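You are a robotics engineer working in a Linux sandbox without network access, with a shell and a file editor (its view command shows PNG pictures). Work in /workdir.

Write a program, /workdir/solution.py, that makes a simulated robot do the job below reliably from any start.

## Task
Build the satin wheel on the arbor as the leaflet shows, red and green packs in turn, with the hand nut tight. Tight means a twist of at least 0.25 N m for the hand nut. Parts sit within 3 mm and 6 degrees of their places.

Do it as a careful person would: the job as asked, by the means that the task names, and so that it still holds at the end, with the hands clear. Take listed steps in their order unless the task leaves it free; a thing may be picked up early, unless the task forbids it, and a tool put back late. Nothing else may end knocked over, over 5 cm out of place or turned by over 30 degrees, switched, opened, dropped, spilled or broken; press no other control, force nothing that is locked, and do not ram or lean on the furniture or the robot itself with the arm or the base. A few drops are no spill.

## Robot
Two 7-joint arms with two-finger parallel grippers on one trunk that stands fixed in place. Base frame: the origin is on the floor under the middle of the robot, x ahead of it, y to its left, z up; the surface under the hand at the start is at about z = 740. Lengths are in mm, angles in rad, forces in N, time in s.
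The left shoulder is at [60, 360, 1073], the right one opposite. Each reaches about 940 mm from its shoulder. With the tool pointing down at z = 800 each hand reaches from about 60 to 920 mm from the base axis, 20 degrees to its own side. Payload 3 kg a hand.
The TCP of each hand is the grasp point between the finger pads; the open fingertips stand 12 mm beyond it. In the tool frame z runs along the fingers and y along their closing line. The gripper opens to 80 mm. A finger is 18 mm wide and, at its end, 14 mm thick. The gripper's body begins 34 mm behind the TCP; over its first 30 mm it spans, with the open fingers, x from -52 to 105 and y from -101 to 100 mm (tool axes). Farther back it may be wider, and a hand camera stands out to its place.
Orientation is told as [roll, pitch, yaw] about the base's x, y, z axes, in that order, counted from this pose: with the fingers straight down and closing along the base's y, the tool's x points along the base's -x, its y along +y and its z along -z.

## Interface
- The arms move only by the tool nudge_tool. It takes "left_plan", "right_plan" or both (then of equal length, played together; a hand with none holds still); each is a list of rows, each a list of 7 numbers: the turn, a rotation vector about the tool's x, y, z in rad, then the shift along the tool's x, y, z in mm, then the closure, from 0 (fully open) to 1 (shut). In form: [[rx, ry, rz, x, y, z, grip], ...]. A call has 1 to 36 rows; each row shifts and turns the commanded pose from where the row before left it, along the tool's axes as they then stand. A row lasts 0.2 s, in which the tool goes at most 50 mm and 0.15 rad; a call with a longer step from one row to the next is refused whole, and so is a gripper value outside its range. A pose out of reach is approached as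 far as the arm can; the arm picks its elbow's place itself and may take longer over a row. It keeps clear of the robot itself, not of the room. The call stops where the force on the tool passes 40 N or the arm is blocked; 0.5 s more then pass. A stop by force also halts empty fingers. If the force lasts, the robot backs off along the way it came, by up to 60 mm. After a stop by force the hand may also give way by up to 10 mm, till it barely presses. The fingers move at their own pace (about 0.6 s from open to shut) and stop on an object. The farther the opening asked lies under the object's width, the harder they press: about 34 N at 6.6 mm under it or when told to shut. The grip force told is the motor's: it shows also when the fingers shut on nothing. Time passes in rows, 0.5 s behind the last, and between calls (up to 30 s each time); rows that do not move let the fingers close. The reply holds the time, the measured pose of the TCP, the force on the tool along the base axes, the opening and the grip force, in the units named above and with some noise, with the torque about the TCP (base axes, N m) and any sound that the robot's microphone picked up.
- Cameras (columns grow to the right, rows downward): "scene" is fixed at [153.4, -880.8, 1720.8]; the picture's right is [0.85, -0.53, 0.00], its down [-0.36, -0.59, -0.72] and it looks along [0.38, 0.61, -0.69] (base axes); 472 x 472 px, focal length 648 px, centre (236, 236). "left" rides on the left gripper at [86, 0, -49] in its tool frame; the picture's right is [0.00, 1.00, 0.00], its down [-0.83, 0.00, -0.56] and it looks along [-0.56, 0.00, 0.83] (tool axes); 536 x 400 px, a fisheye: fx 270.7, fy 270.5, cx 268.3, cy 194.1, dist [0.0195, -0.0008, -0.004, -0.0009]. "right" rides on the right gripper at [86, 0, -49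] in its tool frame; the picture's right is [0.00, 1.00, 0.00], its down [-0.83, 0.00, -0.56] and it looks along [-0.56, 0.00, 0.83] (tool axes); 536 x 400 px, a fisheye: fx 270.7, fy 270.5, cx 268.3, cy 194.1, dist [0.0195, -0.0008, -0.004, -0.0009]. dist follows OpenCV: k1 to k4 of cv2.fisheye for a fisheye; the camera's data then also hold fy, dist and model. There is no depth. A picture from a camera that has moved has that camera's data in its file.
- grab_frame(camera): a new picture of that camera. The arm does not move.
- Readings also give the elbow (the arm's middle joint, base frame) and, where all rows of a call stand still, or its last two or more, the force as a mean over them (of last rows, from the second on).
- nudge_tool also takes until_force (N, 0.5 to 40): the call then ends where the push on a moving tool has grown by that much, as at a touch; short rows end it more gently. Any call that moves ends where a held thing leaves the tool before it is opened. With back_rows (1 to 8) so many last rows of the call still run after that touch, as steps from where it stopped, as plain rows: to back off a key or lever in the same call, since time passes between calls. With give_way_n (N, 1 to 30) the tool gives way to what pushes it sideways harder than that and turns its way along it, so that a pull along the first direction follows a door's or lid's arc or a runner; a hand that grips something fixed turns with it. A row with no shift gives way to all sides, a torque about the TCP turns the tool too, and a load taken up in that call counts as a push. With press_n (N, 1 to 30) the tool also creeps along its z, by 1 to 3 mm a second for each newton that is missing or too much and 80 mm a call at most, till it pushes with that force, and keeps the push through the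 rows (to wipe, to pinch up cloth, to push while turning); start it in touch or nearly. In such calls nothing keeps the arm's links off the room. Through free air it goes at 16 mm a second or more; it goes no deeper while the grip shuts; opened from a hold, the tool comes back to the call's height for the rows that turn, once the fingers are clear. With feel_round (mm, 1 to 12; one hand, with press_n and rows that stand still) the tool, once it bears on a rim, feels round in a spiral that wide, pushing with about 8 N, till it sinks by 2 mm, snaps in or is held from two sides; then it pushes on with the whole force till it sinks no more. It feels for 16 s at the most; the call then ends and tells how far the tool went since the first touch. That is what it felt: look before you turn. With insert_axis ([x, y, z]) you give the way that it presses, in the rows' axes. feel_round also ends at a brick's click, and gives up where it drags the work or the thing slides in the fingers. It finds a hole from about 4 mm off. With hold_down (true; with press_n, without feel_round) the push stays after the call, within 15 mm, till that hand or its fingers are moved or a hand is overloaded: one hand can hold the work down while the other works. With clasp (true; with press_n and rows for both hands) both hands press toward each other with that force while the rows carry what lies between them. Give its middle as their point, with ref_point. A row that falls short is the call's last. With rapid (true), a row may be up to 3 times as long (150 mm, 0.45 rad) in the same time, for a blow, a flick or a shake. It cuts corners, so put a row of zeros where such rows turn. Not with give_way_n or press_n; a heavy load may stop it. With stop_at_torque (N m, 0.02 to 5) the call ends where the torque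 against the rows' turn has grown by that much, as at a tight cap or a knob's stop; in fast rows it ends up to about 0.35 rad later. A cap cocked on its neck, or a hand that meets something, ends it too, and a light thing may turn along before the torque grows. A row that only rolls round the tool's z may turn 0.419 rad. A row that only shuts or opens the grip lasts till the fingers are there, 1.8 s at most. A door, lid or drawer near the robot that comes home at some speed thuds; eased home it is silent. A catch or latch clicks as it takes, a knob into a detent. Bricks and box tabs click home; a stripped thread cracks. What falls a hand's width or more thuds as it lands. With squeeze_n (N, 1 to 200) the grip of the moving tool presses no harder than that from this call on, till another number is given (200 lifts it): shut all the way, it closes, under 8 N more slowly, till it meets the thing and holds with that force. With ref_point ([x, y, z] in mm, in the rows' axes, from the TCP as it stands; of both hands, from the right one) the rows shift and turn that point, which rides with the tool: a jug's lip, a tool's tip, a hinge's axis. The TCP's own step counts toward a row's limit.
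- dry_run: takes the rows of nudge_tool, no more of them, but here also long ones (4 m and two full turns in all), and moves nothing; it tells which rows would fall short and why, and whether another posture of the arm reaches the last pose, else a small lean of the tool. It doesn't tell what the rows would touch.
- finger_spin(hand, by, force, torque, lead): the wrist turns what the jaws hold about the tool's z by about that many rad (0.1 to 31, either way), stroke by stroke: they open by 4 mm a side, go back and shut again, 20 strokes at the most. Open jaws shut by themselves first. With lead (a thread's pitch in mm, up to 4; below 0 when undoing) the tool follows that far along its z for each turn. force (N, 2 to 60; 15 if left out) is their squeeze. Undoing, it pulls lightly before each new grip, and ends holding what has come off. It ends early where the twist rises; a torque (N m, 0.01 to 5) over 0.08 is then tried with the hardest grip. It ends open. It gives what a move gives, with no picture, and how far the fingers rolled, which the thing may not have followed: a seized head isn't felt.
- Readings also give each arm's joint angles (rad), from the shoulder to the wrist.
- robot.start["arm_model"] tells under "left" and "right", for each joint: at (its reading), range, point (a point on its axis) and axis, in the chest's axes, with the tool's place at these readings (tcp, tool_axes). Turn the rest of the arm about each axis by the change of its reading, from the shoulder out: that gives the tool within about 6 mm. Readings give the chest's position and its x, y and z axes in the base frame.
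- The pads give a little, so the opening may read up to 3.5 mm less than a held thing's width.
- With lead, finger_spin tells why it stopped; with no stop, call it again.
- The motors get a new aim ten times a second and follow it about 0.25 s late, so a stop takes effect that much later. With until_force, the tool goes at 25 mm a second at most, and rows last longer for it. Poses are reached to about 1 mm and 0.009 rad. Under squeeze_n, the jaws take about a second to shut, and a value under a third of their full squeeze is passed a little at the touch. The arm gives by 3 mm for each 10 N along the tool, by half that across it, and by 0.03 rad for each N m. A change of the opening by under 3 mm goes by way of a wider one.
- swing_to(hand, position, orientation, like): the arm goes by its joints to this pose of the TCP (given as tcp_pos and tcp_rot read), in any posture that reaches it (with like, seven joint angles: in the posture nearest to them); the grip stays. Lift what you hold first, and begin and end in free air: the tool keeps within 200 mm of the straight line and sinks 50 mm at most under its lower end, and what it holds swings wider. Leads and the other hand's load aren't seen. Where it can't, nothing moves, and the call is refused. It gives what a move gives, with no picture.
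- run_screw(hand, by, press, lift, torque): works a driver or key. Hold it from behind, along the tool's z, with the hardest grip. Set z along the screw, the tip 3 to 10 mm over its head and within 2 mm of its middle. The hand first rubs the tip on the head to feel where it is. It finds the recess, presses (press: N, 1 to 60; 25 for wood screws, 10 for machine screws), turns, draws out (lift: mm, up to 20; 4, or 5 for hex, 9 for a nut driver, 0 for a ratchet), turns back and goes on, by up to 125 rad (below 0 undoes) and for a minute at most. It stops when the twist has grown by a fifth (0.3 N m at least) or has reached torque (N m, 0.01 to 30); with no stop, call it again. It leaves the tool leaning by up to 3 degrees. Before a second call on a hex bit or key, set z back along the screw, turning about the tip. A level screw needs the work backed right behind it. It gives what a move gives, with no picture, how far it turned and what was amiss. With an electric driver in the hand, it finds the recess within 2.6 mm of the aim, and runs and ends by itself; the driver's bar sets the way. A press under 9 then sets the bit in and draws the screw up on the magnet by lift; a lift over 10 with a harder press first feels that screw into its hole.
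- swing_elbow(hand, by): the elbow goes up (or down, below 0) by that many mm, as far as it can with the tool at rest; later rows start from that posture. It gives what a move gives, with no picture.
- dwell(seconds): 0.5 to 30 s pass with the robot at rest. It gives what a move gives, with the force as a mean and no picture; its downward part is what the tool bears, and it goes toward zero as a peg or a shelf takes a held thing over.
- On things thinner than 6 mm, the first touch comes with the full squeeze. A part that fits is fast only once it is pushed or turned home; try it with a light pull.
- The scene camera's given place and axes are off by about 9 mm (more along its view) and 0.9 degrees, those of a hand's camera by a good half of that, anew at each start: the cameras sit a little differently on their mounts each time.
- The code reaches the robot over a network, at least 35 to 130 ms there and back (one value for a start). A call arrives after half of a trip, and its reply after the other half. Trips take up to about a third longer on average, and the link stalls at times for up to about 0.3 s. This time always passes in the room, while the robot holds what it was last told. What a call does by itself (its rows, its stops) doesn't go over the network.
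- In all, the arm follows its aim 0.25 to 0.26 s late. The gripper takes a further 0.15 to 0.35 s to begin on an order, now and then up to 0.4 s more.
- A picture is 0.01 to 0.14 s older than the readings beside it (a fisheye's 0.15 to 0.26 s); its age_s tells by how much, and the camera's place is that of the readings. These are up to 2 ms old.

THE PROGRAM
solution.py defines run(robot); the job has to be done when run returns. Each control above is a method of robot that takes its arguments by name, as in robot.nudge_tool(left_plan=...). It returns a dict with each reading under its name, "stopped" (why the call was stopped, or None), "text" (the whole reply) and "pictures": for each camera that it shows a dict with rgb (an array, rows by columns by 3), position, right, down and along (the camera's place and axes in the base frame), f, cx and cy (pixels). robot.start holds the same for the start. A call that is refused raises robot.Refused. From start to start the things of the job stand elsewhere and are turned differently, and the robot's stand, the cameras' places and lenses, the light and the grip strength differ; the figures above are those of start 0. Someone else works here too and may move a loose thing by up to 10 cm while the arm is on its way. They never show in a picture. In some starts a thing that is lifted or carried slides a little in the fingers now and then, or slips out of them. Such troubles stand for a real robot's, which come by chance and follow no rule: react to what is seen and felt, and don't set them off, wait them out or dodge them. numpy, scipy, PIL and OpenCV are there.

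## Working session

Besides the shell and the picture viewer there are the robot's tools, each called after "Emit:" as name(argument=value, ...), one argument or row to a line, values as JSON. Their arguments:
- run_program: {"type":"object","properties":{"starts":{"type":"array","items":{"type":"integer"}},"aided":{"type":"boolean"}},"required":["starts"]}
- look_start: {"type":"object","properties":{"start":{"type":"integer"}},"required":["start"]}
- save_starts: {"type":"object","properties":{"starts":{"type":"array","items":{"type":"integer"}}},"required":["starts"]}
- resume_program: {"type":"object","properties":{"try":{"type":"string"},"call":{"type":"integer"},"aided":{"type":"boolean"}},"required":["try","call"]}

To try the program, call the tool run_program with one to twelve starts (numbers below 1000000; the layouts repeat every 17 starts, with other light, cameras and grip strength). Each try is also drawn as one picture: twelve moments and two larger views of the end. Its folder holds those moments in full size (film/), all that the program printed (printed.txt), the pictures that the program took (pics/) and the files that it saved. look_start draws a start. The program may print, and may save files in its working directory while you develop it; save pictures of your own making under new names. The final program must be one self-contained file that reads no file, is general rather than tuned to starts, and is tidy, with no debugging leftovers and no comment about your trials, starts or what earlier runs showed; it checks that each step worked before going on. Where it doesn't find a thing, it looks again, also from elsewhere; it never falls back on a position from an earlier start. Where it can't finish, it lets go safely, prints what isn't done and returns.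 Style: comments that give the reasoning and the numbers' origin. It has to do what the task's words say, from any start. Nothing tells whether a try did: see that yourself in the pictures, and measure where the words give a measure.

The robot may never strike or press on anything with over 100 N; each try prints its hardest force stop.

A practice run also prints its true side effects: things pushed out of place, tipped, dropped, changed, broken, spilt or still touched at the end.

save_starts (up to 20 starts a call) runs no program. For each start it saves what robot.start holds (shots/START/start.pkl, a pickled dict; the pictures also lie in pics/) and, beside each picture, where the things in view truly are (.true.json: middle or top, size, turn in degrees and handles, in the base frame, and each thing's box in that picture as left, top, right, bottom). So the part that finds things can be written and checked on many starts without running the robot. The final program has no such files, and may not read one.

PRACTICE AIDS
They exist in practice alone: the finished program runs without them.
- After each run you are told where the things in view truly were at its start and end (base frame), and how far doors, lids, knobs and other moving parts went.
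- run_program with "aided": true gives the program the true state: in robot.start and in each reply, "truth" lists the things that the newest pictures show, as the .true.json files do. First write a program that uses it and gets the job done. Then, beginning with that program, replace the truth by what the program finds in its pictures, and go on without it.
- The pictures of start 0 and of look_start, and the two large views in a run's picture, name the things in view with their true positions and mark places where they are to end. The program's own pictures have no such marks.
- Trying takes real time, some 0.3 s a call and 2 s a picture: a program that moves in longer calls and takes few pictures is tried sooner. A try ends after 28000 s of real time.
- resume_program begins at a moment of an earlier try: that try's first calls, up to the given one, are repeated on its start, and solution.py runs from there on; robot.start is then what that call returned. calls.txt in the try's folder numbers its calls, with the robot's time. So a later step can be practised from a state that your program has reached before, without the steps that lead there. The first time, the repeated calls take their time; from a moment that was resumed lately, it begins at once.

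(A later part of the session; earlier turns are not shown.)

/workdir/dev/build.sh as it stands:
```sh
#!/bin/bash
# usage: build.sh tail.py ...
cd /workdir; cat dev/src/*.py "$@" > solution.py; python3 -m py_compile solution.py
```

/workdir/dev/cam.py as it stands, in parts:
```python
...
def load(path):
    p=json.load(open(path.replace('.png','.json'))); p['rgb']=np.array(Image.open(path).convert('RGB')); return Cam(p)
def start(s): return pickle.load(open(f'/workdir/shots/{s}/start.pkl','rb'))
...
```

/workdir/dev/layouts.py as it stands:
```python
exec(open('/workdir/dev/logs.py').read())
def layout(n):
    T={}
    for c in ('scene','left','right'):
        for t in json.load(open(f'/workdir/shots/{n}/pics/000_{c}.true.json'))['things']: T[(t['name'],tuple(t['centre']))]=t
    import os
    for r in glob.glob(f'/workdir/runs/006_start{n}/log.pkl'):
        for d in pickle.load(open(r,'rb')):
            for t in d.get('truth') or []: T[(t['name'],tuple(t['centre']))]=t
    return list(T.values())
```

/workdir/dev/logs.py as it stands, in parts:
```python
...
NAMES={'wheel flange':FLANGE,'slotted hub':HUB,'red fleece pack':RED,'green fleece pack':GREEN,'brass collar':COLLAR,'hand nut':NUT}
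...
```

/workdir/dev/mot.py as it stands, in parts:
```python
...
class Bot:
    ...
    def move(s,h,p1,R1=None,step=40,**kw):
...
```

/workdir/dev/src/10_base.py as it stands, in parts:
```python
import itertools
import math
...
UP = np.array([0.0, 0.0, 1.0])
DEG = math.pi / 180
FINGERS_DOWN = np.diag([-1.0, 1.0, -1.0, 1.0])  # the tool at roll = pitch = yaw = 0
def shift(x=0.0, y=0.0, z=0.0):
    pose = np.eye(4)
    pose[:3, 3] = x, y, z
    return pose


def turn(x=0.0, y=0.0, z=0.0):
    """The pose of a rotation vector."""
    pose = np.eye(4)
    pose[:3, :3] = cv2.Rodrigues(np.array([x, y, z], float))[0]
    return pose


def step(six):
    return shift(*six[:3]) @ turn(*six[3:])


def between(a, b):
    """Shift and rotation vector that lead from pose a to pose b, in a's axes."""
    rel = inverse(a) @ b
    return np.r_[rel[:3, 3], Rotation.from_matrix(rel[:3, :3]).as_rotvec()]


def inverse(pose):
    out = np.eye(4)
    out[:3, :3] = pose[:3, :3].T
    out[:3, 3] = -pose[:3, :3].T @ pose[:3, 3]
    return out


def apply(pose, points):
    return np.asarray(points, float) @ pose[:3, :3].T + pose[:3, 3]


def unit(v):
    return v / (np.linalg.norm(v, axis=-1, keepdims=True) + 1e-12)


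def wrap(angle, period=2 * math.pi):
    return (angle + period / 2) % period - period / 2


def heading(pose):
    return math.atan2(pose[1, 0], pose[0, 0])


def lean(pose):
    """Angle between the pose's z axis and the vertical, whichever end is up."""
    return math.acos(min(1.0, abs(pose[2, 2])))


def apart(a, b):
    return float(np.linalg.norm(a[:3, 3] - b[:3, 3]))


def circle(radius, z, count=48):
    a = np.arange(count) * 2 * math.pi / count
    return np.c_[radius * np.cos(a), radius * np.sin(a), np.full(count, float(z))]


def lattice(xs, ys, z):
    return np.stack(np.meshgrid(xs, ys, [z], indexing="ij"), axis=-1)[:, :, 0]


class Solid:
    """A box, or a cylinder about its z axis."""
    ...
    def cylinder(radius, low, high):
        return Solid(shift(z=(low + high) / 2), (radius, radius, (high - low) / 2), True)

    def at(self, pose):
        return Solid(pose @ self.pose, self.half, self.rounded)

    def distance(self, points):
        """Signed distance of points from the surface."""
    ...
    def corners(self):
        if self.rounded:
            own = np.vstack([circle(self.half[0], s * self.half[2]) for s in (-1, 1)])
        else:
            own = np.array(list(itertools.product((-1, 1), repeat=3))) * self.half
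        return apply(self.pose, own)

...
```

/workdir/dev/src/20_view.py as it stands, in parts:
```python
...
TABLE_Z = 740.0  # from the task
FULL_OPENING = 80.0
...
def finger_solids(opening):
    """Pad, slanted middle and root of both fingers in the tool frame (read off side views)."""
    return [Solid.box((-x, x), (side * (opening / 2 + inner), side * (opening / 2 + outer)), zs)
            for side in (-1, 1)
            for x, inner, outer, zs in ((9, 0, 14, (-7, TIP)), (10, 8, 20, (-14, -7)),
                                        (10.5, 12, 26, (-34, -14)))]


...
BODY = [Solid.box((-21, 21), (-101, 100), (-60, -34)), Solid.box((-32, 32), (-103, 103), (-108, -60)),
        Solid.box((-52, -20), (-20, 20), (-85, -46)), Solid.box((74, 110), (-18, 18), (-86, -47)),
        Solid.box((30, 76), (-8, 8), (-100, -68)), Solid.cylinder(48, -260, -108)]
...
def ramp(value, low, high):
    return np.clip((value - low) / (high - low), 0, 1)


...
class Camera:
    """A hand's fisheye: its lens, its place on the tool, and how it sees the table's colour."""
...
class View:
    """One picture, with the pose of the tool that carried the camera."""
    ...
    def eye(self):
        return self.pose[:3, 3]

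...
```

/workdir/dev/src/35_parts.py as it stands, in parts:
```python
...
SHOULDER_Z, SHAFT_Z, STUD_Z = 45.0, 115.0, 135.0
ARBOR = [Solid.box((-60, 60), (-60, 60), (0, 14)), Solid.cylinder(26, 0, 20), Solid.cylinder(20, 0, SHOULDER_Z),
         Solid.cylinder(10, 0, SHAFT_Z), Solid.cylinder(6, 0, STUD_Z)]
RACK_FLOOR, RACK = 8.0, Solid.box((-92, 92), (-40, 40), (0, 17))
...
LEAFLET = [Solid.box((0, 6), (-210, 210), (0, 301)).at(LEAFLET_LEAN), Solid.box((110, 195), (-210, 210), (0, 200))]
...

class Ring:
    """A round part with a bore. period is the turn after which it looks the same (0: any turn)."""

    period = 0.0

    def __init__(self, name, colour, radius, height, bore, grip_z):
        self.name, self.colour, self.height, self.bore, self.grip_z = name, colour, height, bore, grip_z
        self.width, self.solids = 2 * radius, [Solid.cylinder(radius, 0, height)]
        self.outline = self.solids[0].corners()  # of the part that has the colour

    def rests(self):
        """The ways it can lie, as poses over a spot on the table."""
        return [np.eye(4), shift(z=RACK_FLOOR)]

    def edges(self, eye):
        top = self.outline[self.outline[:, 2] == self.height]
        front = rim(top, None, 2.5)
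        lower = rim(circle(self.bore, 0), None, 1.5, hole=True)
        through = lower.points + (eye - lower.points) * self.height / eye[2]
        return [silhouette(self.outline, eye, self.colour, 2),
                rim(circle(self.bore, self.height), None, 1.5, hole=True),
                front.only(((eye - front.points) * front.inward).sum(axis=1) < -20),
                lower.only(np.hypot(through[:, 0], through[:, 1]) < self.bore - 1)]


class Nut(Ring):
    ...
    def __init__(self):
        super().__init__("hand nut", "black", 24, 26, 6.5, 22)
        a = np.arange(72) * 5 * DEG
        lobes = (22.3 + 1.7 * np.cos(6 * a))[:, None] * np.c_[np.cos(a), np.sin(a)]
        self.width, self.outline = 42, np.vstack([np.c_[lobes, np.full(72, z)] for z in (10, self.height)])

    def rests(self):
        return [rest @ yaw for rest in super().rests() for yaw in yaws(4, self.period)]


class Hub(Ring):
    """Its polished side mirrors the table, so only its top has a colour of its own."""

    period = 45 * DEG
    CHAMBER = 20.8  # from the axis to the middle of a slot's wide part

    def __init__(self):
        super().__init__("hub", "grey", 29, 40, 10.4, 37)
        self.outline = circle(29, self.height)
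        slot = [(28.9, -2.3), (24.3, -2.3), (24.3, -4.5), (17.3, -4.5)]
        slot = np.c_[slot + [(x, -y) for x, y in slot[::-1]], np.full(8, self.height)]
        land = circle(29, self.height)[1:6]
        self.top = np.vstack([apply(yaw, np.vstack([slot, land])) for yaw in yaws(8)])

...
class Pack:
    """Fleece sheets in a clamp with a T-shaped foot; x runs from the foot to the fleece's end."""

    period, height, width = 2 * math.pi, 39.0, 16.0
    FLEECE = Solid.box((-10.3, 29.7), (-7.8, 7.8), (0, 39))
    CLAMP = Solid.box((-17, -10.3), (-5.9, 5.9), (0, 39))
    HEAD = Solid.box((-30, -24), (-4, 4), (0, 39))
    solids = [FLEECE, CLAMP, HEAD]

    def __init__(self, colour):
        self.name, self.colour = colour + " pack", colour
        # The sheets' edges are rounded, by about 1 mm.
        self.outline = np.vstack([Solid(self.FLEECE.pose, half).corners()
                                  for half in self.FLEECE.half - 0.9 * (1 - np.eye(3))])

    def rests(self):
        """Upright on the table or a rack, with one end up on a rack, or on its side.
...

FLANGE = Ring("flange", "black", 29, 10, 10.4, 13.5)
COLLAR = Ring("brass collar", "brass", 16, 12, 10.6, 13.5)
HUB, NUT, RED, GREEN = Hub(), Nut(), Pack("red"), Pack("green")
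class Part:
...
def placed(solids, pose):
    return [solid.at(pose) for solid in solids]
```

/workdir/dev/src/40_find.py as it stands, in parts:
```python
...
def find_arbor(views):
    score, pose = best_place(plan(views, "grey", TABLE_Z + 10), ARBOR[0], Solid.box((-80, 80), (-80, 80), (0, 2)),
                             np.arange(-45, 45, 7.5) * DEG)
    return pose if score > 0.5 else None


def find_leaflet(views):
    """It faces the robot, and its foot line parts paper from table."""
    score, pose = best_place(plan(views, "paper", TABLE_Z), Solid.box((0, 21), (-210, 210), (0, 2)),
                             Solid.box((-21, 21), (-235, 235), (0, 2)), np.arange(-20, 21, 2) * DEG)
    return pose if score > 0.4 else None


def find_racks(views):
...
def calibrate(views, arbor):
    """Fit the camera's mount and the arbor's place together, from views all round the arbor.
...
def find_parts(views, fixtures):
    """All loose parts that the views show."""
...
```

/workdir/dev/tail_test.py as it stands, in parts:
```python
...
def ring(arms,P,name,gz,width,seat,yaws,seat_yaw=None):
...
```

```bash
cd /workdir; cp -r dev/src dev/src_old; python3 - <<'EOF'
import re
p='dev/src/10_base.py'; s=open(p).read()
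s=s.replace('''def apply(pose, points):''','''def raised(pose, by):
    return shift(z=by) @ pose


def at_height(pose, z):
    return raised(pose, z - pose[2, 3])


def apply(pose, points):''')
s=s.replace('''def circle(radius''','''def askew(a, b):
    """The angle by which two poses differ."""
    return math.acos(np.clip(((a[:3, :3] * b[:3, :3]).sum() - 1) / 2, -1, 1))


def circle(radius''')
s=s.rstrip('\n')+'''


def room(points, solids, plenty=25.0):
    """The least distance between the points and the solids; more than plenty is not told."""
    low, high = points.min(axis=0) - plenty, points.max(axis=0) + plenty
    least = plenty
    for solid in solids:
        if (solid.middle + solid.extent > low).all() and (solid.middle - solid.extent < high).all():
            near = points[(np.abs(points - solid.middle) < solid.extent + plenty).all(axis=1)]
            least = solid.distance(near).min(initial=least)
    return least


'''
open(p,'w').write(s)

p='dev/src/35_parts.py'; s=open(p).read()
s=s.replace('''class Ring:
    """A round''','''class Grasp:
    """A pose of the tool in a part's frame, and the part's width between the pads."""

    def __init__(self, pose, width):
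        self.pose, self.width = pose, width

    @staticmethod
    def fan(point, yaw, pitches, width):
        """Grasps that pitch about one closing line, on which the pads bear 6 mm beyond the TCP."""
        return [Grasp(shift(*point) @ yaw @ turn(y=pitch * DEG) @ shift(z=6) @ FINGERS_DOWN, width)
                for pitch in pitches]


SLIGHT, STEEP = range(-24, 25, 12), range(-60, 61, 12)  # pitches in degrees: to mount a part, and to move it


class Ring:
    """A round''')
s=s.replace('''    def edges(self, eye):
        top = self.outline''','''    def grasps(self, mounting):
        return [grasp for yaw in yaws(24)
                for grasp in Grasp.fan((0, 0, self.grip_z), yaw, SLIGHT if mounting else STEEP, self.width)]

    def edges(self, eye):
        top = self.outline''')
s=s.replace('''super().__init__("hand nut", "black", 24, 26, 6.5, 22)''','''super().__init__("hand nut", "black", 24, 26, 6.5, 16)''')
s=s.replace('''yaws(4, self.period)]

''','''yaws(4, self.period)]

    def grasps(self, mounting):
        """Across the flats; to be screwed on, it has to be held along the tool's axis."""
        return [grasp for yaw in yaws(6)
                for grasp in Grasp.fan((0, 0, self.grip_z), yaw, [0] if mounting else STEEP, self.width)]

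''')
s=s.replace('"grey", 29, 40, 10.4, 37)','"grey", 29, 40, 10.4, 31)').replace('29, 10, 10.4, 13.5)','29, 10, 10.4, 7.5)').replace('16, 12, 10.6, 13.5)','16, 12, 10.6, 7.5)')
s=s.replace('''    def edges(self, eye):
        seam =''','''    def grasps(self, mounting):
        """High on the fleece's sides, so that the fingers stay out of the narrow gaps near the hub.

        To be mounted, the foot has to face the camera. Held by its ends instead, a pack that
        lies on its side can be stood up by pitching the tool.
        """
        if mounting:
            return Grasp.fan((4, 0, 25), np.eye(4), SLIGHT, self.width)
        return ([grasp for yaw in yaws(2) for grasp in Grasp.fan((4, 0, 25), yaw, STEEP, self.width)]
                + [grasp for yaw in yaws(4)[1::2] for z in (8, 31)
                   for grasp in Grasp.fan((0, 0, z), yaw, range(-178, 180, 6), self.length)])

    def edges(self, eye):
        seam =''')
s=s.replace("period, height, width = 2 * math.pi, 39.0, 16.0","period, length, width, height = 2 * math.pi, 60.0, 16.0, 39.0")
open(p,'w').write(s)
EOF
cat > dev/src/50_arm.py <<'EOF'
# ----------------------------------------------------------------------------
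# The arms
# ----------------------------------------------------------------------------

# Link lengths, from the arm model in robot.start: shoulder to elbow, elbow to wrist, the
# forearm's axis against that chord, the wrist's offset, and from there to the TCP.
UPPER_ARM, FOREARM, FOREARM_KINK, WRIST_OFFSET, HAND_LENGTH = 326.6, 392.8, 12.1 * DEG, 88.0, 207.0
ROW_SHIFT, ROW_TURN, MOST_ROWS = 45.0, 0.14, 36  # just inside nudge_tool's limits
STILL = 3  # rows at rest after which a picture and the readings agree
BODY_SKIN = np.vstack([solid.skin(16 if solid.rounded else 8) for solid in BODY])
WRIST_SKIN = 75 * unit(Solid(np.eye(4), (1, 1, 1)).skin(0.5))  # a ball round the wrist's joints


class Setback(Exception):
    """A step has not gone as planned."""


def tool_at(x, y, z, yaw):
    return shift(x, y, z) @ turn(z=yaw) @ FINGERS_DOWN


def tilt_and_yaw(tool):
    """The tool's attitude as a yaw about the vertical, then a tilt (a rotation vector)."""
    axis = np.array([tool[1, 2], -tool[0, 2], 0.0])
    tilt = unit(axis) * math.atan2(np.linalg.norm(axis), -tool[2, 2])
    return tilt, heading(turn(*-tilt) @ tool @ FINGERS_DOWN)


@functools.lru_cache(None)
def finger_skin(opening):
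    return np.vstack([solid.skin(6) for solid in finger_solids(opening)])


class Link:
    """The line to the robot. It keeps the newest readings, which cover both arms."""

    def __init__(self, robot):
        self.robot, self.readings = robot, robot.start

    def ask(self, control, **arguments):
        try:
            return getattr(self.robot, control)(**arguments)
        except self.robot.Refused as refusal:
            raise Setback(f"{control} was refused: {refusal}") from None

    def do(self, control, **arguments):
        """Call a control that moves. Returns why it stopped early, if it did."""
        self.readings = self.ask(control, **arguments)
        return self.readings["stopped"]


class Load:
    """A part in the fingers: its pose in the tool's frame, and the tool's pose when it took it."""

    def __init__(self, kind, pose, width, origin):
        self.kind, self.pose, self.width, self.origin = kind, pose, width, origin


class Arm:
    def __init__(self, link, name):
        self.link, self.name, self.side = link, name, 1 if name == "left" else -1
        model = link.readings["arm_model"][name]
        self.shoulder = np.add(model["point"][0], link.readings["chest position"])
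        self.roll_range = model["range"][6]
        self.rest_pose = tool_at(460, self.side * 520, 1050, 0)  # out of the other arm's way
        self.closure, self.load = 0.0, None
        self.barred = []  # poses that the robot has said it cannot reach
        picture = link.readings["pictures"][name]
        self.camera = Camera(picture, self.pose)
        self.first_view = View(picture, self.camera, self.pose, self.opening)

    def reading(self, what):
        return self.link.readings[f"{self.name}_{what}"]

    @property
    def pose(self):
        pose = shift(*self.reading("tcp_pos"))
        pose[:3, :3] = Rotation.from_euler("xyz", self.reading("tcp_rot")).as_matrix()
        return pose @ FINGERS_DOWN

    @property
    def opening(self):
        return self.reading("grip_width")

    def posture(self, tool):
        """With the elbow up: the reach left over, the wrist's bend and skew, joint 7, and the wrist's place."""
        down = tool[:3, 2]
        root = tool[:3, 3] - HAND_LENGTH * down - self.shoulder
        forearm = unit(root)
        # With a nearly straight wrist the forearm tells little about the way the wrist faces;
        # the robot then keeps it facing outward and moves the elbow instead.
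        outward = 0.7 * unit(root * [1, 1, 0]) + 0.3 * UP * (down @ unit(root * [1, 1, 0]))
        for _ in range(3):
            out = forearm + outward
            out = unit(out - (out @ down) * down)
            line = root - WRIST_OFFSET * out
            span = max(100.0, math.sqrt(line @ line))
            line = line / span
            dip = FOREARM_KINK + math.acos(min(1.0, (FOREARM ** 2 + span ** 2 - UPPER_ARM ** 2) / (2 * FOREARM * span)))
            forearm = line * math.cos(dip) - unit(UP - line[2] * line) * math.sin(dip)
        ahead, along = forearm @ out, forearm @ down
        roll, middle = self.side * math.atan2(-out @ tool[:3, 1], -out @ tool[:3, 0]), sum(self.roll_range) / 2
        return Posture(UPPER_ARM + FOREARM - span, math.atan2(ahead, along),
                       math.sqrt(max(0.0, 1 - ahead ** 2 - along ** 2)), wrap(roll - middle),
                       self.shoulder + span * line)

    def strain(self, tool):
        """How awkward a pose is; a tilt of 20 degrees counts 1. Infinite for one out of easy reach."""
        if tool[2, 2] > -math.cos(66 * DEG):
            return math.inf
        slack, bend, skew, roll, _ = self.posture(tool)
        stop = (self.roll_range[1] - self.roll_range[0]) / 2
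        if (slack < 5 or not -0.15 < bend < 2.5 or skew > 0.25 or not 0.15 - stop < roll < stop - 0.3
                or any(apart(tool, pose) < 25 and askew(tool, pose) < 0.2 for pose in self.barred)):
            return math.inf
        return lean(tool) / (20 * DEG) + 0.5 * ramp(-slack, -45, -5) + 0.5 * ramp(abs(roll), 1.0, stop)

    def skin(self, tool, opening):
        """Points on the fingers, the rest of the hand and the wrist, with the tool at that pose."""
        return np.vstack([apply(tool, finger_skin(round(opening))), apply(tool, BODY_SKIN),
                          self.posture(tool).wrist + WRIST_SKIN])

    def line(self, start, goal, stride=ROW_SHIFT):
        """The poses, one for each row, of a straight move that turns the way joint 7 can."""
        (tilt0, yaw0), (tilt1, yaw1) = tilt_and_yaw(start), tilt_and_yaw(goal)
        rolled = self.side * (self.posture(goal).roll - self.posture(start).roll)
        swing = rolled + wrap(yaw1 - yaw0 - rolled)
        turned = math.hypot(swing, np.linalg.norm(tilt1 - tilt0))
        count = math.ceil(max(apart(start, goal), turned * ROW_SHIFT / ROW_TURN, 0.01) / stride)
        return [shift(*(start[:3, 3] + share * (goal[:3, 3] - start[:3, 3])))
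                @ turn(*(tilt0 + share * (tilt1 - tilt0))) @ turn(z=yaw0 + share * swing) @ FINGERS_DOWN
                for share in np.arange(1, count + 1) / count]

    def path(self, goals, stride=ROW_SHIFT):
        """Lines from here through the goals, with a row at rest in each corner so that none is cut."""
        poses = [self.pose]
        for goal in goals:
            poses += self.line(poses[-1], goal, stride) + [goal]
        return poses[1:-1]

    def rows(self, poses):
        return [[float(v) for v in np.roll(between(a, b), 3)] + [self.closure]
                for a, b in zip([self.pose] + poses, poses)]

    def can_follow(self, goals):
        rows = self.rows(self.path(goals, 4 * ROW_SHIFT))
        return "fall short" not in self.link.ask("dry_run", **{f"{self.name}_plan": rows})["text"]

    def play(self, poses, rest=0, **options):
        """Go through the poses and stand still for some rows. Returns why it stopped early, if it did."""
        rows = self.rows(poses) + [[0.0] * 6 + [self.closure]] * rest
        for first in range(0, len(rows), MOST_ROWS):
            stopped = self.link.do("nudge_tool", **{f"{self.name}_plan": rows[first:first + MOST_ROWS]}, **options)
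            self.check_grip()
            if stopped:
                return stopped
        return None

    def check_grip(self):
        """The pads give by up to 3.5 mm, so a grip that reads 5 mm off holds something else or nothing."""
        if self.load and abs(self.opening - self.load.width) > 5:
            name, self.load = self.load.kind.name, None
            raise Setback(f"the {name} is not held as it should be")

    def go(self, *goals, rest=0):
        """Move through free air, and make sure of having arrived."""
        stopped = self.play(self.path(goals), rest)
        if stopped or apart(self.pose, goals[-1]) > 5 or askew(self.pose, goals[-1]) > 0.06:
            raise Setback(f"the {self.name} arm did not arrive: {stopped or 'out of reach'}")

    def feel(self, goal, force, stride=5.0):
        """Move slowly until that force is met. Returns how far the tool stays above the goal."""
        self.play(self.path([goal], stride), until_force=force)
        return self.pose[2, 3] - goal[2, 3]

    def settle(self, goal):
        """A move ends up to 1 mm off; a few corrections bring that down to about a third."""
        for _ in range(4):
            if np.linalg.norm(goal[:2, 3] - self.pose[:2, 3]) < 0.35:
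                break
            self.go(goal, rest=1)

    def aim_fingers(self, opening):
        """The opening that the fingers take during the next move."""
        self.closure = float(np.clip(1 - opening / FULL_OPENING, 0, 1))

    def set_opening(self, opening):
        self.aim_fingers(opening)
        self.play([], 1)

    def look(self):
        picture = self.link.ask("grab_frame", camera=self.name)["pictures"][self.name]
        return View(picture, self.camera, self.pose, self.opening)


EOF
python3 - <<'EOF'
p='/workdir/dev/src/50_arm.py'; s=open(p).read()
s=s.replace('''

class Setback(Exception):''','''Posture = collections.namedtuple("Posture", "slack bend skew roll wrist")


class Setback(Exception):''',1)
open(p,'w').write(s)
p='/workdir/dev/src/10_base.py'; s=open(p).read()
s=s.replace("import itertools","import collections\nimport functools\nimport itertools",1)
open(p,'w').write(s)
EOF
cat > dev/src/60_plan.py <<'EOF'
# ----------------------------------------------------------------------------
# The bench, and the choice of arm, grasp and place
# ----------------------------------------------------------------------------

ORDER = [FLANGE, HUB] + 4 * [RED] + 4 * [GREEN] + [FLANGE, COLLAR, NUT]  # the leaflet's steps 2 to 8
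PACK_RADIUS = Hub.CHAMBER - Pack.HEAD.middle[0]  # from the axis to a mounted pack's origin
PALM_STOP = TABLE_Z + STUD_Z - 28  # lower than this, the palm (34 mm behind the TCP) nears the stud
HOVER = 60.0  # a part is looked at with the tool this far above its grasp


class Bench:
    """What is known of the table: the fixtures, the wheel so far and the loose parts."""

    def __init__(self):
        self.arbor = self.leaflet = self.hub = None
        self.racks, self.loose, self.rings = [], [], []
        self.packs = {}  # the mounted ones' kinds, by the hub's slot; red in the even slots

    def slot(self, k):
        return self.hub.pose @ turn(z=k * Hub.period) @ shift(PACK_RADIUS)

    @property
    def wheel_turn(self):
        """The angle from the plate's first side to slot 0."""
        return heading(inverse(self.arbor) @ self.hub.pose)

    @property
    def next_seat(self):
        """The pose of the next ring on the stack."""
        return raised(self.arbor, SHOULDER_Z + sum(ring.kind.height for ring in self.rings))

    def fixtures(self):
        """The solids of all that is not loose."""
        solids = [solid for ring in self.rings for solid in ring.solids]
        for k, kind in self.packs.items():
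            solids += placed(kind.solids, self.slot(k))
        for shape, pose in ((ARBOR, self.arbor), (LEAFLET, self.leaflet)):
            solids += [] if pose is None else placed(shape, pose)
        return solids

    def obstacles(self):
        return (self.fixtures() + [solid for part in self.loose for solid in part.solids]
                + [RACK.at(pose) for pose in self.racks])


class Place:
    """Where a part can be brought. For a pack's seat: the slot, and the wheel's turn that brings it there."""

    def __init__(self, pose, cost=0.0, slot=None, wheel_turn=0.0, solids=()):
        self.pose, self.cost, self.slot, self.wheel_turn, self.solids = pose, cost, slot, wheel_turn, list(solids)


Plan = collections.namedtuple("Plan", "part arm grasp opening place mounting")


def seats(bench, kind):
    """The places at which the next part can go on the arbor."""
    if isinstance(kind, Ring):
        return [Place(bench.next_seat @ yaw) for yaw in yaws(8)]  # the hub's slots then suit the plate
    slots = range(kind is GREEN, 8, 2)
    places = []
    for k in slots:
        # If this slot is taken, a free one can be turned here; the others may all be full then.
        free = min((j for j in slots if j not in bench.packs), key=lambda j: abs(wrap(k - j, 8)))
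        angle = wrap(k - free, 8) * Hub.period
        others = [solid for j in range(8) if j != k for solid in placed(Pack.solids, bench.slot(j))]
        places.append(Place(bench.slot(k), abs(angle), free, angle, others))
    return places


def free_spots(bench, part, count=5):
    """Bare spots on the table between the robot and the arbor, the easiest for both arms first."""
    solids = [solid for solid in bench.obstacles() if np.linalg.norm(solid.middle - part.middle) > 30]
    spots = lattice(np.arange(bench.arbor[0, 3] - 280, 700, 30), np.arange(-420, 421, 30), TABLE_Z).reshape(-1, 3)
    gap = np.min([solid.distance(spots + z * UP) for solid in solids for z in (5, 70)], axis=0)
    chosen = []
    for k in np.argsort(np.abs(spots[:, 1]) + spots[:, 0] - 4 * np.minimum(gap, 110)):
        if gap[k] > 60 and all(np.linalg.norm(spots[k] - spot) > 80 for spot in chosen):
            chosen.append(spots[k])
    return chosen[:count]


def set_downs(bench, part):
    """The places on the table at which a part can stand upright, to be taken anew."""
    ways = [np.eye(4)]
    if part.kind is not NUT:  # the others are alike at both ends
        ways.append(shift(z=part.kind.height) @ turn(x=math.pi))
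    return [Place(shift(*spot) @ yaw @ way, 0.2 * rank)
            for rank, spot in enumerate(free_spots(bench, part)) for yaw in yaws(12) for way in ways]


def upright(part):
    """The same part, told with its z axis up if it is alike at both ends."""
    if part.pose[2, 2] < 0 and part.kind is not NUT:
        return Part(part.kind, part.pose @ shift(z=part.kind.height) @ turn(x=math.pi))
    return part


def tool_for(kind, pose, grasp, mounting):
    """The tool's pose when it lets go of a part. A ring slides down the rest of the shaft by itself."""
    tool = pose @ grasp
    if mounting and isinstance(kind, Ring):
        return at_height(tool, max(tool[2, 3] + 1, PALM_STOP))
    return tool


def tightness(arm, tool, opening, solids):
    """The cost of having little room on the way straight down to a pose; infinite for none."""
    skin = arm.skin(tool, opening)
    fingers = len(finger_skin(round(opening)))
    if min(skin[:fingers, 2].min() - 1, skin[fingers:, 2].min() - 3.5) < TABLE_Z:
        return math.inf
    least = math.inf
    for z in (0, 30, 60, 90):
        least = min(least, room(skin + z * UP, solids, 10))
        if least < 1.5:
            return math.inf
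    return 1.5 * ramp(-least, -7.5, -1.5)


def picks(arms, part, mounting):
    """Strain, arm and grasp for each way in which an arm reaches the part."""
    lowest = part.lowest
    for grasp in part.kind.grasps(mounting):
        tool = part.pose @ grasp.pose
        # The fingertips stay 1.5 mm above whatever the part lies on.
        tips = apply(tool, finger_skin(round(grasp.width + 16)))[:, 2].min()
        tool = raised(tool, max(0.0, lowest + 1.5 - tips))
        for arm in arms:
            strain = arm.strain(tool)
            if strain < math.inf and arm.strain(raised(tool, HOVER)) < math.inf:
                yield strain, part, arm, Grasp(inverse(part.pose) @ tool, grasp.width)


def best_plan(bench, arms, parts, mounting):
    """The cheapest way to bring one of the parts to its seat, or else to where it is easier to take."""
    kind, solids = parts[0].kind, bench.obstacles()
    places = {part: seats(bench, kind) if mounting else set_downs(bench, part) for part in parts}
    if not mounting:
        @functools.lru_cache(None)
        def useful(place):
            return best_plan(bench, arms, [upright(Part(kind, place.pose))], True) is not None
    best, bound = None, math.inf
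    for cost, part, arm, grasp in sorted((pick for part in parts for pick in picks(arms, part, mounting)),
                                         key=lambda pick: pick[0]):
        if cost >= bound:
            break
        # A wide opening forgives errors, a narrow one fits between neighbours.
        extra, opening = min((tightness(arm, part.pose @ grasp.pose, grasp.width + play, solids), grasp.width + play)
                             for play in (10, 16))
        cost += extra
        if cost >= bound:
            continue
        tools = [(tool_for(kind, place.pose, grasp.pose, mounting), place) for place in places[part]]
        for total, tool, place in sorted(((cost + place.cost + arm.strain(tool), tool, place) for tool, place in tools),
                                         key=lambda option: option[0]):
            if total >= bound:
                break
            around = place.solids + placed(ARBOR, bench.arbor) if place.solids else solids
            extra = tightness(arm, tool, grasp.width + 8, around)
            total += extra if not mounting or extra == math.inf else 0
            if total < bound and arm.strain(raised(tool, HOVER)) < math.inf and (mounting or useful(place)):
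                best, bound = Plan(part, arm, grasp, opening, place, mounting), total
    return best


EOF
cat > dev/t15.py <<'EOF'
exec(open('/workdir/dev/layouts.py').read())
def true_part(t):
    k=NAMES[t['name']]; c=t['centre']
    if not t['tilt']: return Part(k,shift(c[0],c[1],t['foot_top_z'][0])@turn(z=t['yaw']*DEG))
    R=turn(z=t['yaw']*DEG)@(turn(x=90*DEG) if t['tilt']>80 else turn(y=t['tilt']*DEG))
    return Part(k,shift(*c)@R@shift(z=-19.5))
ARB={0:(670,-20),1:(770,30),2:(720,-20),3:(670,-70),4:(670,130),5:(670,30),6:(670,80),7:(670,80),8:(670,-70),9:(720,-20),10:(670,30),11:(670,-70),12:(670,30),13:(720,80),14:(720,30),15:(670,30),16:(670,30)}
class FR:
    Refused=Exception
def world(n):
    r=FR(); r.start=pickle.load(open(f'shots/{n}/start.pkl','rb')); link=Link(r); arms=[Arm(link,'left'),Arm(link,'right')]
    T=layout(n); b=Bench(); b.arbor=shift(*ARB[n],740)
    L=[t for t in T if t['name']=='leaflet']
    b.leaflet=shift(*L[0]['centre'][:2],740)@turn(z=(L[0]['yaw']+90)*DEG)@shift(-96.5) if L else shift(ARB[n][0]+170,ARB[n][1],740)
    b.racks=[shift(*t['centre'][:2],740)@turn(z=t['yaw']*DEG) for t in T if 'rack' in t['name']]
    b.loose=[true_part(t) for t in T if t['name'] in NAMES]
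    return b,arms
if __name__=='__main__':
  for n in map(int,sys.argv[1:]):
    b,arms=world(n); out=[]; t0=time.time()
    for kind in ORDER:
        for _ in range(4):
            parts=[p for p in b.loose if p.kind is kind]
            if not parts: out.append('none'); break
            P=best_plan(b,arms,parts,True) or best_plan(b,arms,parts,False)
            if P is None: out.append('FAIL '+kind.name+str(parts[0].middle.round())); b.loose.remove(parts[0]); break
            d=f"{kind.name[:2]}{P.arm.name[0].upper()}{lean(P.part.pose@P.grasp.pose)/DEG:.0f}"
            if not P.mounting:
                out.append(f"[{d}>{lean(P.place.pose@P.grasp.pose)/DEG:.0f} w{P.grasp.width:.0f}]"); b.loose.remove(P.part); b.loose.append(upright(Part(kind,P.place.pose))); continue
            if P.place.wheel_turn: out.append(f'T{P.place.wheel_turn/DEG:.0f}'); b.hub.pose=b.hub.pose@turn(z=P.place.wheel_turn); continue
            out.append(d); b.loose.remove(P.part)
            if isinstance(kind,Ring):
                b.rings.append(Part(kind,b.next_seat))
                if kind is HUB: b.hub=b.rings[-1]
            else: b.packs[P.place.slot]=kind
            break
    print(n,f'{time.time()-t0:.0f}s',' '.join(out),flush=True)
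EOF
(python3 dev/t15.py 0 1 2 3 4 5 6 7 > /tmp/a.txt 2>&1 & python3 dev/t15.py 8 9 10 11 12 13 14 15 16 > /tmp/b.txt 2>&1; wait); cat /tmp/a.txt /tmp/b.txt
```

```text
0 3s flL0 huR0 reR24 reL24 [reL4>4 w60] reR24 [reL14>14 w60] T90 reR24 grR24 grR24 T-90 grR24 [grR0>0 w16] T-90 grL24 flL0 brL0 haR0
1 4s flL0 huL0 reL24 [reL8>12 w16] reL24 [reL24>24 w16] reR24 [reR20>20 w60] T90 reL24 grL24 grR24 [grR0>0 w16] T-90 grL24 [grR24>24 w16] T-90 grL24 flR12 brL12 haL0
2 2s flR0 huL0 reL24 reL24 [reL0>0 w16] T-90 reL24 [reL2>2 w60] reR24 grR24 grR24 [grR12>12 w16] grL24 [grR22>22 w60] T90 grR24 flL0 brR0 FAIL hand nut[816. -93. 753.]
3 3s flL0 huL0 reL24 T90 reL24 [reL0>0 w16] reR24 [reL0>0 w16] T-180 reL24 grR24 grR24 [grR0>0 w16] grL24 [grR14>14 w60] grL24 flL0 brR12 haR0
4 4s flL0 huL0 reL24 reL24 T90 reR24 [reL10>10 w60] reL24 grL24 grR24 grL24 [grR0>0 w16] T-90 grR24 FAIL flange[781. 172. 745.] brL0 [haL24>24 w42] haL0
5 2s flR0 huL0 reL24 reL24 reL24 [reL0>0 w16] T-90 reR24 grR24 grR24 T90 grR24 [grR0>0 w16] grR24 flL0 brL0 haR0
6 2s flL0 huR0 reR24 reL24 reL24 [reL0>0 w16] T-90 reL24 grR24 grL24 grR24 [grR2>2 w60] grL24 flR0 brR0 FAIL hand nut[785. 110. 753.]
7 3s flL0 huL0 reL24 reL24 [reL0>0 w16] T90 reR24 [reL0>0 w16] T90 reR24 grR24 grR24 grL24 [grR12>12 w16] grR24 flR0 brR0 haR0
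8 4s flR0 huL0 reR24 reL24 T-90 reL24 [reL2>12 w16] reR24 grR24 grR24 [grR0>0 w16] grL24 [grR2>2 w60] T90 grR24 FAIL flange[ 793. -100.  745.] brR0 [haL24>24 w42] haR0
9 3s flL0 huL0 reL24 reR24 [reL0>0 w16] reL24 [reL0>0 w16] T90 reL24 grR24 grR24 T-90 grR24 [grL24>24 w16] T-90 grL24 flR0 brR12 haR0
10 2s flL0 huL0 reL24 reL24 [reL0>0 w16] T90 reR24 [reL12>12 w16] reL24 grL24 grR24 grR24 T90 grR24 flR0 brR0 haR0
11 4s flL0 huL0 reR24 reR24 reR24 [reL2>2 w60] T90 reR24 grR24 grR24 [grR0>0 w16] grL24 [grR2>2 w60] grL24 flR0 FAIL brass collar[774. -68. 746.] haR0
12 3s flL0 huL0 reL24 [reL0>0 w16] reR24 [reL0>0 w16] reL24 [reR28>62 w60] T-90 reL24 grR24 grR24 T90 grR24 [grR3>12 w16] T-90 grL24 flR0 brR0 [haR24>24 w42] haL0
13 3s flL0 huL0 reL24 reL24 [reL0>0 w16] reL24 [reL2>2 w60] T-90 reL24 [grR0>0 w16] grR24 [grR4>4 w60] grL24 [grR28>28 w60] grL24 FAIL green pack[826.  -4. 760.] flL0 brL0 haL0
14 2s flL0 huL0 reR24 reL24 T-90 reL24 [reL0>0 w16] reR24 grR24 grL24 grL24 T-180 grR24 flR0 brL12 FAIL hand nut[840.   3. 753.]
15 5s flL0 huL0 reL24 reR24 [reL0>0 w16] reL24 [reL0>0 w16] T-90 reL24 grR24 [grR0>0 w16] grL24 [grR22>22 w60] grL24 [grL28>62 w60] grR24 FAIL flange[760. -17. 745.] brL0 haR0
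16 4s flL0 huL0 reL24 reL24 reL24 [reL0>0 w16] T-90 reL24 grR24 grL24 [grR0>0 w16] grR24 [grR0>0 w16] T90 grR24 flL0 FAIL brass collar[782.  82. 746.] [haR12>12 w42] haL0
```

```bash
cd /workdir; sed -i 's/Grasp.fan((4, 0, 25)/Grasp.fan((6, 0, 28)/g' dev/src/35_parts.py; python3 - <<'EOF'
p='/workdir/dev/src/60_plan.py'; s=open(p).read()
a=s.index('def free_spots'); 
s=s[:a]+'''def free_spots(bench, part, count=5):
    """Bare spots on the table between the robot and the arbor, the easiest for both arms first."""
    solids = bench.obstacles(part) + [WHEEL.at(bench.arbor)]
    spots = lattice(np.arange(bench.arbor[0, 3] - 280, 700, 30), np.arange(-420, 421, 30), TABLE_Z).reshape(-1, 3)
    gap = np.min([solid.distance(spots + z * UP) for solid in solids for z in (5, 70)], axis=0)
    chosen = []
    for k in np.argsort(np.abs(spots[:, 1]) + spots[:, 0] - 4 * np.minimum(gap, 110)):
        if gap[k] > 60 and all(np.linalg.norm(spots[k] - spot) > 80 for spot in chosen):
            chosen.append(spots[k])
    return chosen[:count]


def set_downs(bench, arms, part):
    """The places on the table at which a part can stand upright, to be taken anew.

    Those are best where either arm can take it, above all the one nearer to the arbor.
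    """
    arms = sorted(arms, key=lambda arm: np.linalg.norm(arm.shoulder - bench.arbor[:3, 3]))
    plain = [grasp.pose for grasp in part.kind.grasps(True) if lean(grasp.pose) < DEG][::3]
    places = []
    for rank, spot in enumerate(free_spots(bench, part)):
        for yaw in yaws(12):
            pose = shift(*spot) @ yaw
            cost = 0.2 * rank + sum(weight * min(2, *(arm.strain(pose @ grasp) for grasp in plain))
                                    for weight, arm in zip((1.0, 0.4), arms))
            places += [Place(pose @ end, cost) for end in part.kind.ends]
    return places


def tool_for(kind, pose, grasp, mounting):
    """The tool's pose when it lets go of a part. A ring slides down the rest of the shaft by itself."""
    tool = pose @ grasp
    if mounting and isinstance(kind, Ring):
        return at_height(tool, max(tool[2, 3] + 1, PALM_STOP))
    return tool


def tightness(arm, tool, opening, solids):
    """The cost of having little room on the way straight down to a pose; infinite for none."""
    skin = arm.skin(tool, opening)
    fingers = len(finger_skin(round(opening)))
    if min(skin[:fingers, 2].min() - 1, skin[fingers:, 2].min() - 3.5) < TABLE_Z:
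        return math.inf
    least = math.inf
    for z in (0, 30, 60, 90):
        least = min(least, room(skin + z * UP, solids, 10))
        if least < 1.5:
            return math.inf
    return 1.5 * ramp(-least, -7.5, -1.5)


def picks(arms, parts, mounting):
    """Strain, part, arm and grasp for each way in which an arm reaches a part, the easiest first."""
    found = []
    for part in parts:
        lowest = part.lowest
        for grasp in part.kind.grasps(mounting):
            tool = part.pose @ grasp.pose
            # The fingertips stay 1.5 mm above whatever the part lies on.
            tips = apply(tool, finger_skin(round(grasp.width)))[:, 2].min()
            tool = raised(tool, max(0.0, lowest + 1.5 - tips))
            for arm in arms:
                strain = arm.strain(tool)
                if strain < math.inf and arm.strain(raised(tool, HOVER)) < math.inf:
                    found.append((strain, part, arm, Grasp(inverse(part.pose) @ tool, grasp.width)))
    return sorted(found, key=lambda pick: pick[0])


def hemmed_in(bench, arms, part):
    """Whether the finished wheel would leave no easy way to take the part."""
    wheel = [WHEEL.at(bench.arbor)]
    if apart(part.pose, bench.arbor) > 170:
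        return False
    if room(np.vstack([solid.corners() for solid in part.solids]) * [1, 1, 0] + wheel[0].middle * UP, wheel) < 4:
        return True
    return not any(strain + tightness(arm, part.pose @ grasp.pose, grasp.width + 10, bench.obstacles() + wheel) < 2
                   for strain, _, arm, grasp in picks(arms, [part], False) if strain < 2)


def best_plan(bench, arms, parts, mounting):
    """The cheapest way to bring one of the parts to its seat, or else to where it is easier to take."""
    kind, solids = parts[0].kind, bench.obstacles()
    places = seats(bench, kind) if mounting else set_downs(bench, arms, parts[0])
    best, bound = None, math.inf
    for cost, part, arm, grasp in picks(arms, parts, mounting):
        if cost >= bound:
            break
        # A wide opening forgives errors, a narrow one fits between neighbours.
        extra, opening = min((tightness(arm, part.pose @ grasp.pose, grasp.width + play, solids), grasp.width + play)
                             for play in (10, 16))
        cost += extra
        if cost >= bound:
            continue
        tools = [(tool_for(kind, place.pose, grasp.pose, mounting), place) for place in places]
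        for total, tool, place in sorted(((cost + place.cost + arm.strain(tool), tool, place) for tool, place in tools),
                                         key=lambda option: option[0]):
            if total >= bound:
                break
            if (arm.strain(raised(tool, HOVER)) < math.inf
                    and tightness(arm, tool, grasp.width + LET_GO, solids + place.solids) < math.inf):
                best, bound = Plan(part, arm, grasp, opening, place, mounting), total
    return best


'''
s=s.replace('''    def fixtures(self):
        """The solids of all that is not loose."""
        solids = [solid for ring in self.rings for solid in ring.solids]
        for k, kind in self.packs.items():
            solids += placed(kind.solids, self.slot(k))
''','''    def fixtures(self):
        """The solids of all that is not loose."""
        solids = [solid for ring in self.rings for solid in ring.solids]
        for k, kind in self.packs.items():
            solids += placed(kind.solids, self.slot(k))
''')
s=s.replace('''    def obstacles(self):
        return (self.fixtures() + [solid for part in self.loose for solid in part.solids]
                + [RACK.at(pose) for pose in self.racks])''','''    def blockers(self, but=None):
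        """The solids that can hide a part."""
        return self.fixtures() + [solid for part in self.loose if part is not but for solid in part.solids]

    def obstacles(self, but=None):
        return self.blockers(but) + [RACK.at(pose) for pose in self.racks]''')
s=s.replace('''HOVER = 60.0''','''WHEEL = Solid.cylinder(PACK_RADIUS + 30, SHOULDER_Z + 10, SHOULDER_Z + 50)  # the room that the packs will take
LET_GO = 7.0  # the fingers open this much to let go; between mounted packs there is no room for more
HOVER = 60.0''')
open(p,'w').write(s)
p='/workdir/dev/src/35_parts.py'; s=open(p).read()
s=s.replace('''        self.outline = self.solids[0].corners()  # of the part that has the colour
''','''        self.outline = self.solids[0].corners()  # of the part that has the colour
        self.ends = both_ends(height)
''')
s=s.replace('''class Grasp:''','''def both_ends(height):
    """The two ways to stand for a part that is alike at the top and the bottom."""
    return [np.eye(4), shift(z=height) @ turn(x=math.pi)]


class Grasp:''')
s=s.replace('''for z in (10, self.height)])
''','''for z in (10, self.height)])
        self.ends = [np.eye(4)]
''')
s=s.replace('''    solids = [FLEECE, CLAMP, HEAD]
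''','''    solids, ends = [FLEECE, CLAMP, HEAD], both_ends(height)
''')
s=s.replace('''    @property
    def lowest(self):
        return min(solid.corners()[:, 2].min() for solid in self.solids)
''','''    @property
    def lowest(self):
        return min(solid.corners()[:, 2].min() for solid in self.solids)

    def right_way_up(self):
        """Tell the pose with its z axis up, if the part is alike at both ends."""
        self.pose = max((self.pose @ end for end in self.kind.ends), key=lambda pose: pose[2, 2])
        return self
''')
open(p,'w').write(s)
p='/workdir/dev/t15.py'; s=open(p).read()
s=s.replace("upright(Part(kind,P.place.pose))","Part(P.part.kind,P.place.pose).right_way_up()").replace("range(4)","range(7)").replace('kind.name[:2]','P.part.kind.name[:2]')
s=s.replace("            P=best_plan(b,arms,parts,True) or","            H=[p for p in b.loose if kind is RED and hemmed_in(b,arms,p)]\n            if H: out.append('H')\n            P=(H and (H[0].kind is kind and best_plan(b,arms,H[:1],True) or best_plan(b,arms,H[:1],False))) or best_plan(b,arms,parts,True) or")
open(p,'w').write(s)
EOF
(python3 dev/t15.py 0 1 2 3 4 5 6 7 > /tmp/a.txt 2>&1 & python3 dev/t15.py 8 9 10 11 12 13 14 15 16 > /tmp/b.txt 2>&1; wait); cat /tmp/a.txt /tmp/b.txt
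```

```text
0 3s flL0 huR0 H [reL14>14 w60] reR0 reR0 reL0 reL24 grR0 grR0 grR24 [grR0>0 w16] grL0 flL0 brL0 haR0
1 5s flL0 huL0 H [reL2>2 w60] reL0 T90 reL0 T90 reL20 [reL24>24 w16] T90 reL0 grR0 grL0 T90 grR0 [grR24>24 w16] T90 grR0 flR12 brL12 haL0
2 1s flR0 huL0 H reL0 H [haR12>12 w42] reL0 reR0 T-180 reL12 grR0 grR0 [grR12>12 w16] grL0 [grR22>22 w60] grR0 flL0 brR0 haR0
3 3s flL0 huL0 H [grR4>4 w60] reL0 reL0 reL0 [reL0>0 w16] reR0 grR0 grR0 grR0 [grR0>0 w16] grL0 flL0 brR12 haR0
4 2s flL0 huL0 H [flL0>0 w58] H [haL0>0 w42] reL0 reR0 reL0 [reL10>10 w60] reL12 grL0 grR0 grR0 T90 grR0 flL0 brL0 haL0
5 1s flR0 huL0 reL0 reL0 reR0 reL0 grR0 grL0 grR0 grR0 flL0 brL0 haR0
6 2s flL0 huR0 H [haL12>12 w42] reL0 reR0 reL0 reL12 grR0 grR0 grR0 [grR2>2 w60] grL0 flR0 brR0 haR0
7 2s flL0 huL0 reL0 reR0 reL0 reL24 grR0 grL0 grL12 [grR12>12 w16] grL0 flR0 brR0 haR0
8 3s flR0 huL0 H [flR0>0 w58] H [haL0>0 w42] reR0 reL0 reL0 [reL2>12 w16] reR0 grR0 grR0 [grR0>0 w16] grL0 [grR2>2 w60] grR0 flR0 brR0 haR0
9 4s flL0 huL0 reR0 reL0 reL0 [reL0>0 w16] reR0 grL0 grR0 grR12 [grL24>24 w16] grL0 flR0 brR12 haR0
10 2s flL0 huL0 reL0 reL0 reL0 [reL12>12 w16] reR0 grL0 grR0 grR0 grR0 flR0 brR0 haR0
11 3s flL0 huL0 H [brR0>0 w32] reR0 reL0 reL0 [reL2>2 w60] reR0 grR0 grR0 [grR0>0 w16] grL0 [grR8>8 w60] grR0 flR0 brR0 haR0
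12 2s flL0 huL0 H [flR0>0 w58] H [haR0>0 w42] reL0 reL0 [reL0>0 w16] reR0 [reR28>62 w60] reL0 grR0 grR0 grL15 grR24 flL0 brR0 haR0
13 3s flL0 huL0 H reL0 H reL0 H reL0 H [reL2>2 w60] H reL12 grR0 grR12 [grR28>28 w60] grL0 FAIL green pack[826.  -4. 760.] flL0 brL0 haL0
14 3s flL0 huL0 H [haR24>24 w42] reL0 reR0 reL0 T90 reL0 grR0 grL0 grR0 grL24 flR0 brL12 haL0
15 3s flL0 huL0 H [flR0>0 w58] reL0 reL0 [reL0>0 w16] reR0 [reL12>12 w16] reL0 grR0 [grR0>0 w16] grL0 [grR22>22 w60] grL0 [grL28>62 w60] grL0 flR0 brL0 haR0
16 4s flL0 huL0 H [brL0>0 w32] H [haR12>12 w42] reL0 reL0 reR0 reL0 grR0 grR0 grR0 grL24 flL0 brR0 haL0
```

```bash
cd /workdir; cat > dev/src/80_job.py <<'EOF'
# ----------------------------------------------------------------------------
# The job
# ----------------------------------------------------------------------------

# Tool poses (x, y toward the arm's own side, yaw in degrees) from which each hand's camera sees its
# half of the table from 270 mm up; the second set looks from other sides, behind and under things.
SURVEYS = [((480, 130, 0), (720, 130, 0), (740, 430, 0), (480, 430, 0)),
           ((480, 60, -150), (640, 130, -100), (760, 160, -140), (720, 420, -170), (600, 380, 70), (420, 380, 0))]
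SURVEY_Z = TABLE_Z + 270
# Views round the arbor for calibration: yaw, pitch, how far short of the axis, and height.
ROUND_THE_ARBOR = ((90, 0, 0, 175), (0, 0, 45, 175), (0, 20, -20, 185), (-90, 0, 0, 175), (-180, 0, -20, 175))
TIGHT, PITCH = 0.4, 1.75  # N m, with a margin over the task's 0.25; the pitch of an M12 thread
SURE = 0.5  # a part counts as seen where this share of its edges fits
MOST_STEPS = 14  # moves and setbacks allowed for one part


class Job:
    def __init__(self, robot):
        self.link = Link(robot)
        self.arms = [Arm(self.link, "left"), Arm(self.link, "right")]
        self.bench = Bench()
        self.todo = list(ORDER)

    # Moving about

    def travel(self, arm, tool, above=0.0):
        """Bring the tool over a pose, with the other arm out of the way."""
        for other in self.arms:
            if other is not arm and apart(other.pose, other.rest_pose) > 20:
                self.route(other, other.rest_pose)
        self.route(arm, tool, above)

    def route(self, arm, tool, above=0.0):
        """Up, across and down, and no higher than is needed: what slips should not fall far."""
        start, goal, solids = arm.pose, raised(tool, above), self.bench.obstacles()
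        opening = max(arm.opening, FULL_OPENING * (1 - arm.closure))
        load = placed(arm.load.kind.solids, arm.load.pose) if arm.load else []
        load = np.vstack([solid.skin(8) for solid in load] + [np.zeros(3)])
        for z in np.arange(max(start[2, 3], goal[2, 3]), TABLE_Z + 450, 20):
            corners = [at_height(start, z), at_height(goal, z)]
            if all(room(np.vstack([arm.skin(pose, opening), apply(pose, load)]), solids) > 18
                   for pose in corners + arm.line(*corners)):
                if arm.can_follow(corners + [goal, tool]):
                    return arm.go(*corners, goal, rest=STILL)
                break
        arm.barred.append(tool)
        raise Setback(f"the {arm.name} arm has no free way")

    # Looking

    def survey(self, count):
        views = []
        for arm in self.arms:
            arm.aim_fingers(FULL_OPENING)
            for x, y, yaw in SURVEYS[count % len(SURVEYS)]:
                self.travel(arm, tool_at(x, arm.side * y, SURVEY_Z, arm.side * yaw * DEG))
                views.append(arm.look())
        return views

    def look_round_arbor(self, arm):
        outward = unit((self.bench.arbor[:3, 3] - arm.shoulder) * [1, 1, 0])
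        views = []
        for yaw, pitch, short, z in ROUND_THE_ARBOR:
            tool = (shift(*self.bench.arbor[:2, 3], TABLE_Z + z)
                    @ turn(z=math.atan2(outward[1], outward[0]) + arm.side * yaw * DEG)
                    @ shift(-short) @ turn(y=pitch * DEG) @ FINGERS_DOWN)
            while arm.posture(tool).slack < 8:
                tool = shift(*(-5 * outward)) @ tool
            self.travel(arm, tool)
            views.append(arm.look())
        return views

    def get_bearings(self):
        """Find the arbor, calibrate both cameras on it, and find the rest."""
        bench, views = self.bench, [arm.first_view for arm in self.arms]
        for count in range(len(SURVEYS)):
            views += self.survey(count)
            bench.arbor, bench.leaflet = find_arbor(views), find_leaflet(views)
            if bench.arbor is not None and bench.leaflet is not None:
                break
        if bench.arbor is None:
            raise Setback("the arbor was not found")
        found = []
        for arm in self.arms[::-1]:
            close = self.look_round_arbor(arm)
            arbor, share = calibrate(close, bench.arbor)
            if share < 0.7:
                raise Setback(f"the {arm.name} camera does not see the arbor as it should")
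            # Views from farther off then pin down the way that the camera points.
            far = [view for view in views if view.camera is arm.camera and apart(view.pose, arbor) < 420]
            found.append(calibrate(close + far, arbor)[0])
            views += close
        bench.arbor = found[0] @ step(between(*found) / 2)
        self.take_stock(views)

    def take_stock(self, views):
        bench, leaflet = self.bench, find_leaflet(views)
        bench.leaflet = bench.leaflet if leaflet is None else leaflet
        bench.racks = find_racks(views)
        bench.loose = find_parts(views, bench.fixtures())


EOF
cat > dev/harness.py <<'EOF'


# ======== development harness (not part of the final program) ========
import pickle, time, os, traceback
_TXT=open('debug.txt','w')
def dbg(*a): print(*a,file=_TXT,flush=True)
def _pack(r):
    r=dict(r)
    if r.get('pictures'):
        r['pictures']={k:dict(p,rgb=cv2.imencode('.png',np.asarray(p['rgb']))[1]) for k,p in r['pictures'].items()}
    return r
def _unpack(r):
    r=dict(r)
    if r.get('pictures'):
        r['pictures']={k:dict(p,rgb=cv2.imdecode(p['rgb'],1)) for k,p in r['pictures'].items()}
    return r
def _read(path):
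    out=[]
    with open(path,'rb') as f:
        while True:
            try: out.append(pickle.load(f))
            except EOFError: return out
class Recorder:
    def __init__(self,robot,old=()):
        self.real=robot; self.Refused=robot.Refused; self.old=list(old); self.f=open('rec.pkl','wb'); self.n=0
        self.start=_unpack(self.old.pop(0)[2]) if self.old else robot.start
        pickle.dump(('start',{},_pack(self.start)),self.f); self.truth=self.start.get('truth')
    def __getattr__(self,control):
        def call(**k):
            t0=time.time()
            if self.old:
                c,_,r=self.old.pop(0); assert c==control,(self.n,c,control); r=_unpack(r)
            else: r=getattr(self.real,control)(**k)
            self.n+=1; pickle.dump((control,k,_pack(r)),self.f); self.f.flush()
            h=k.get('hand') or k.get('camera') or ('left' if 'left_plan' in k else 'right')
            extra=[l for l in r['text'].split('\n') if l and not l.startswith(('left_','right_','chest','clock'))]
            if control=='grab_frame': self.truth=r.get('truth'); dbg(self.n,'look',h)
            elif control=='dry_run':
                if 'fall short' in r['text']: dbg(self.n,'dry',h,r['text'][:400])
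            else: dbg(self.n,control[:5],h[0],r['clock'],len(k.get(h+'_plan',[])),r[h+'_tcp_pos'],r[h+'_tcp_rot'],'F',r[h+'_wrist_force'],'w',r[h+'_grip_width'],{a:b for a,b in k.items() if 'plan' not in a} or '',extra or '')
            return r
        return call
_setback=Setback.__init__
def _sb(self,*a): dbg('SETBACK',*a,[f.name for f in traceback.extract_stack()[-6:-1]]); Exception.__init__(self,*a)
Setback.__init__=_sb
EOF
cat > dev/tail_survey.py <<'EOF'
def run(robot):
    job=Job(Recorder(robot)); t0=time.time()
    job.get_bearings(); job.survey(1)
    print(len(job.bench.loose),round(time.time()-t0))
EOF
dev/build.sh dev/harness.py dev/tail_survey.py
```

```text
(no output)
```

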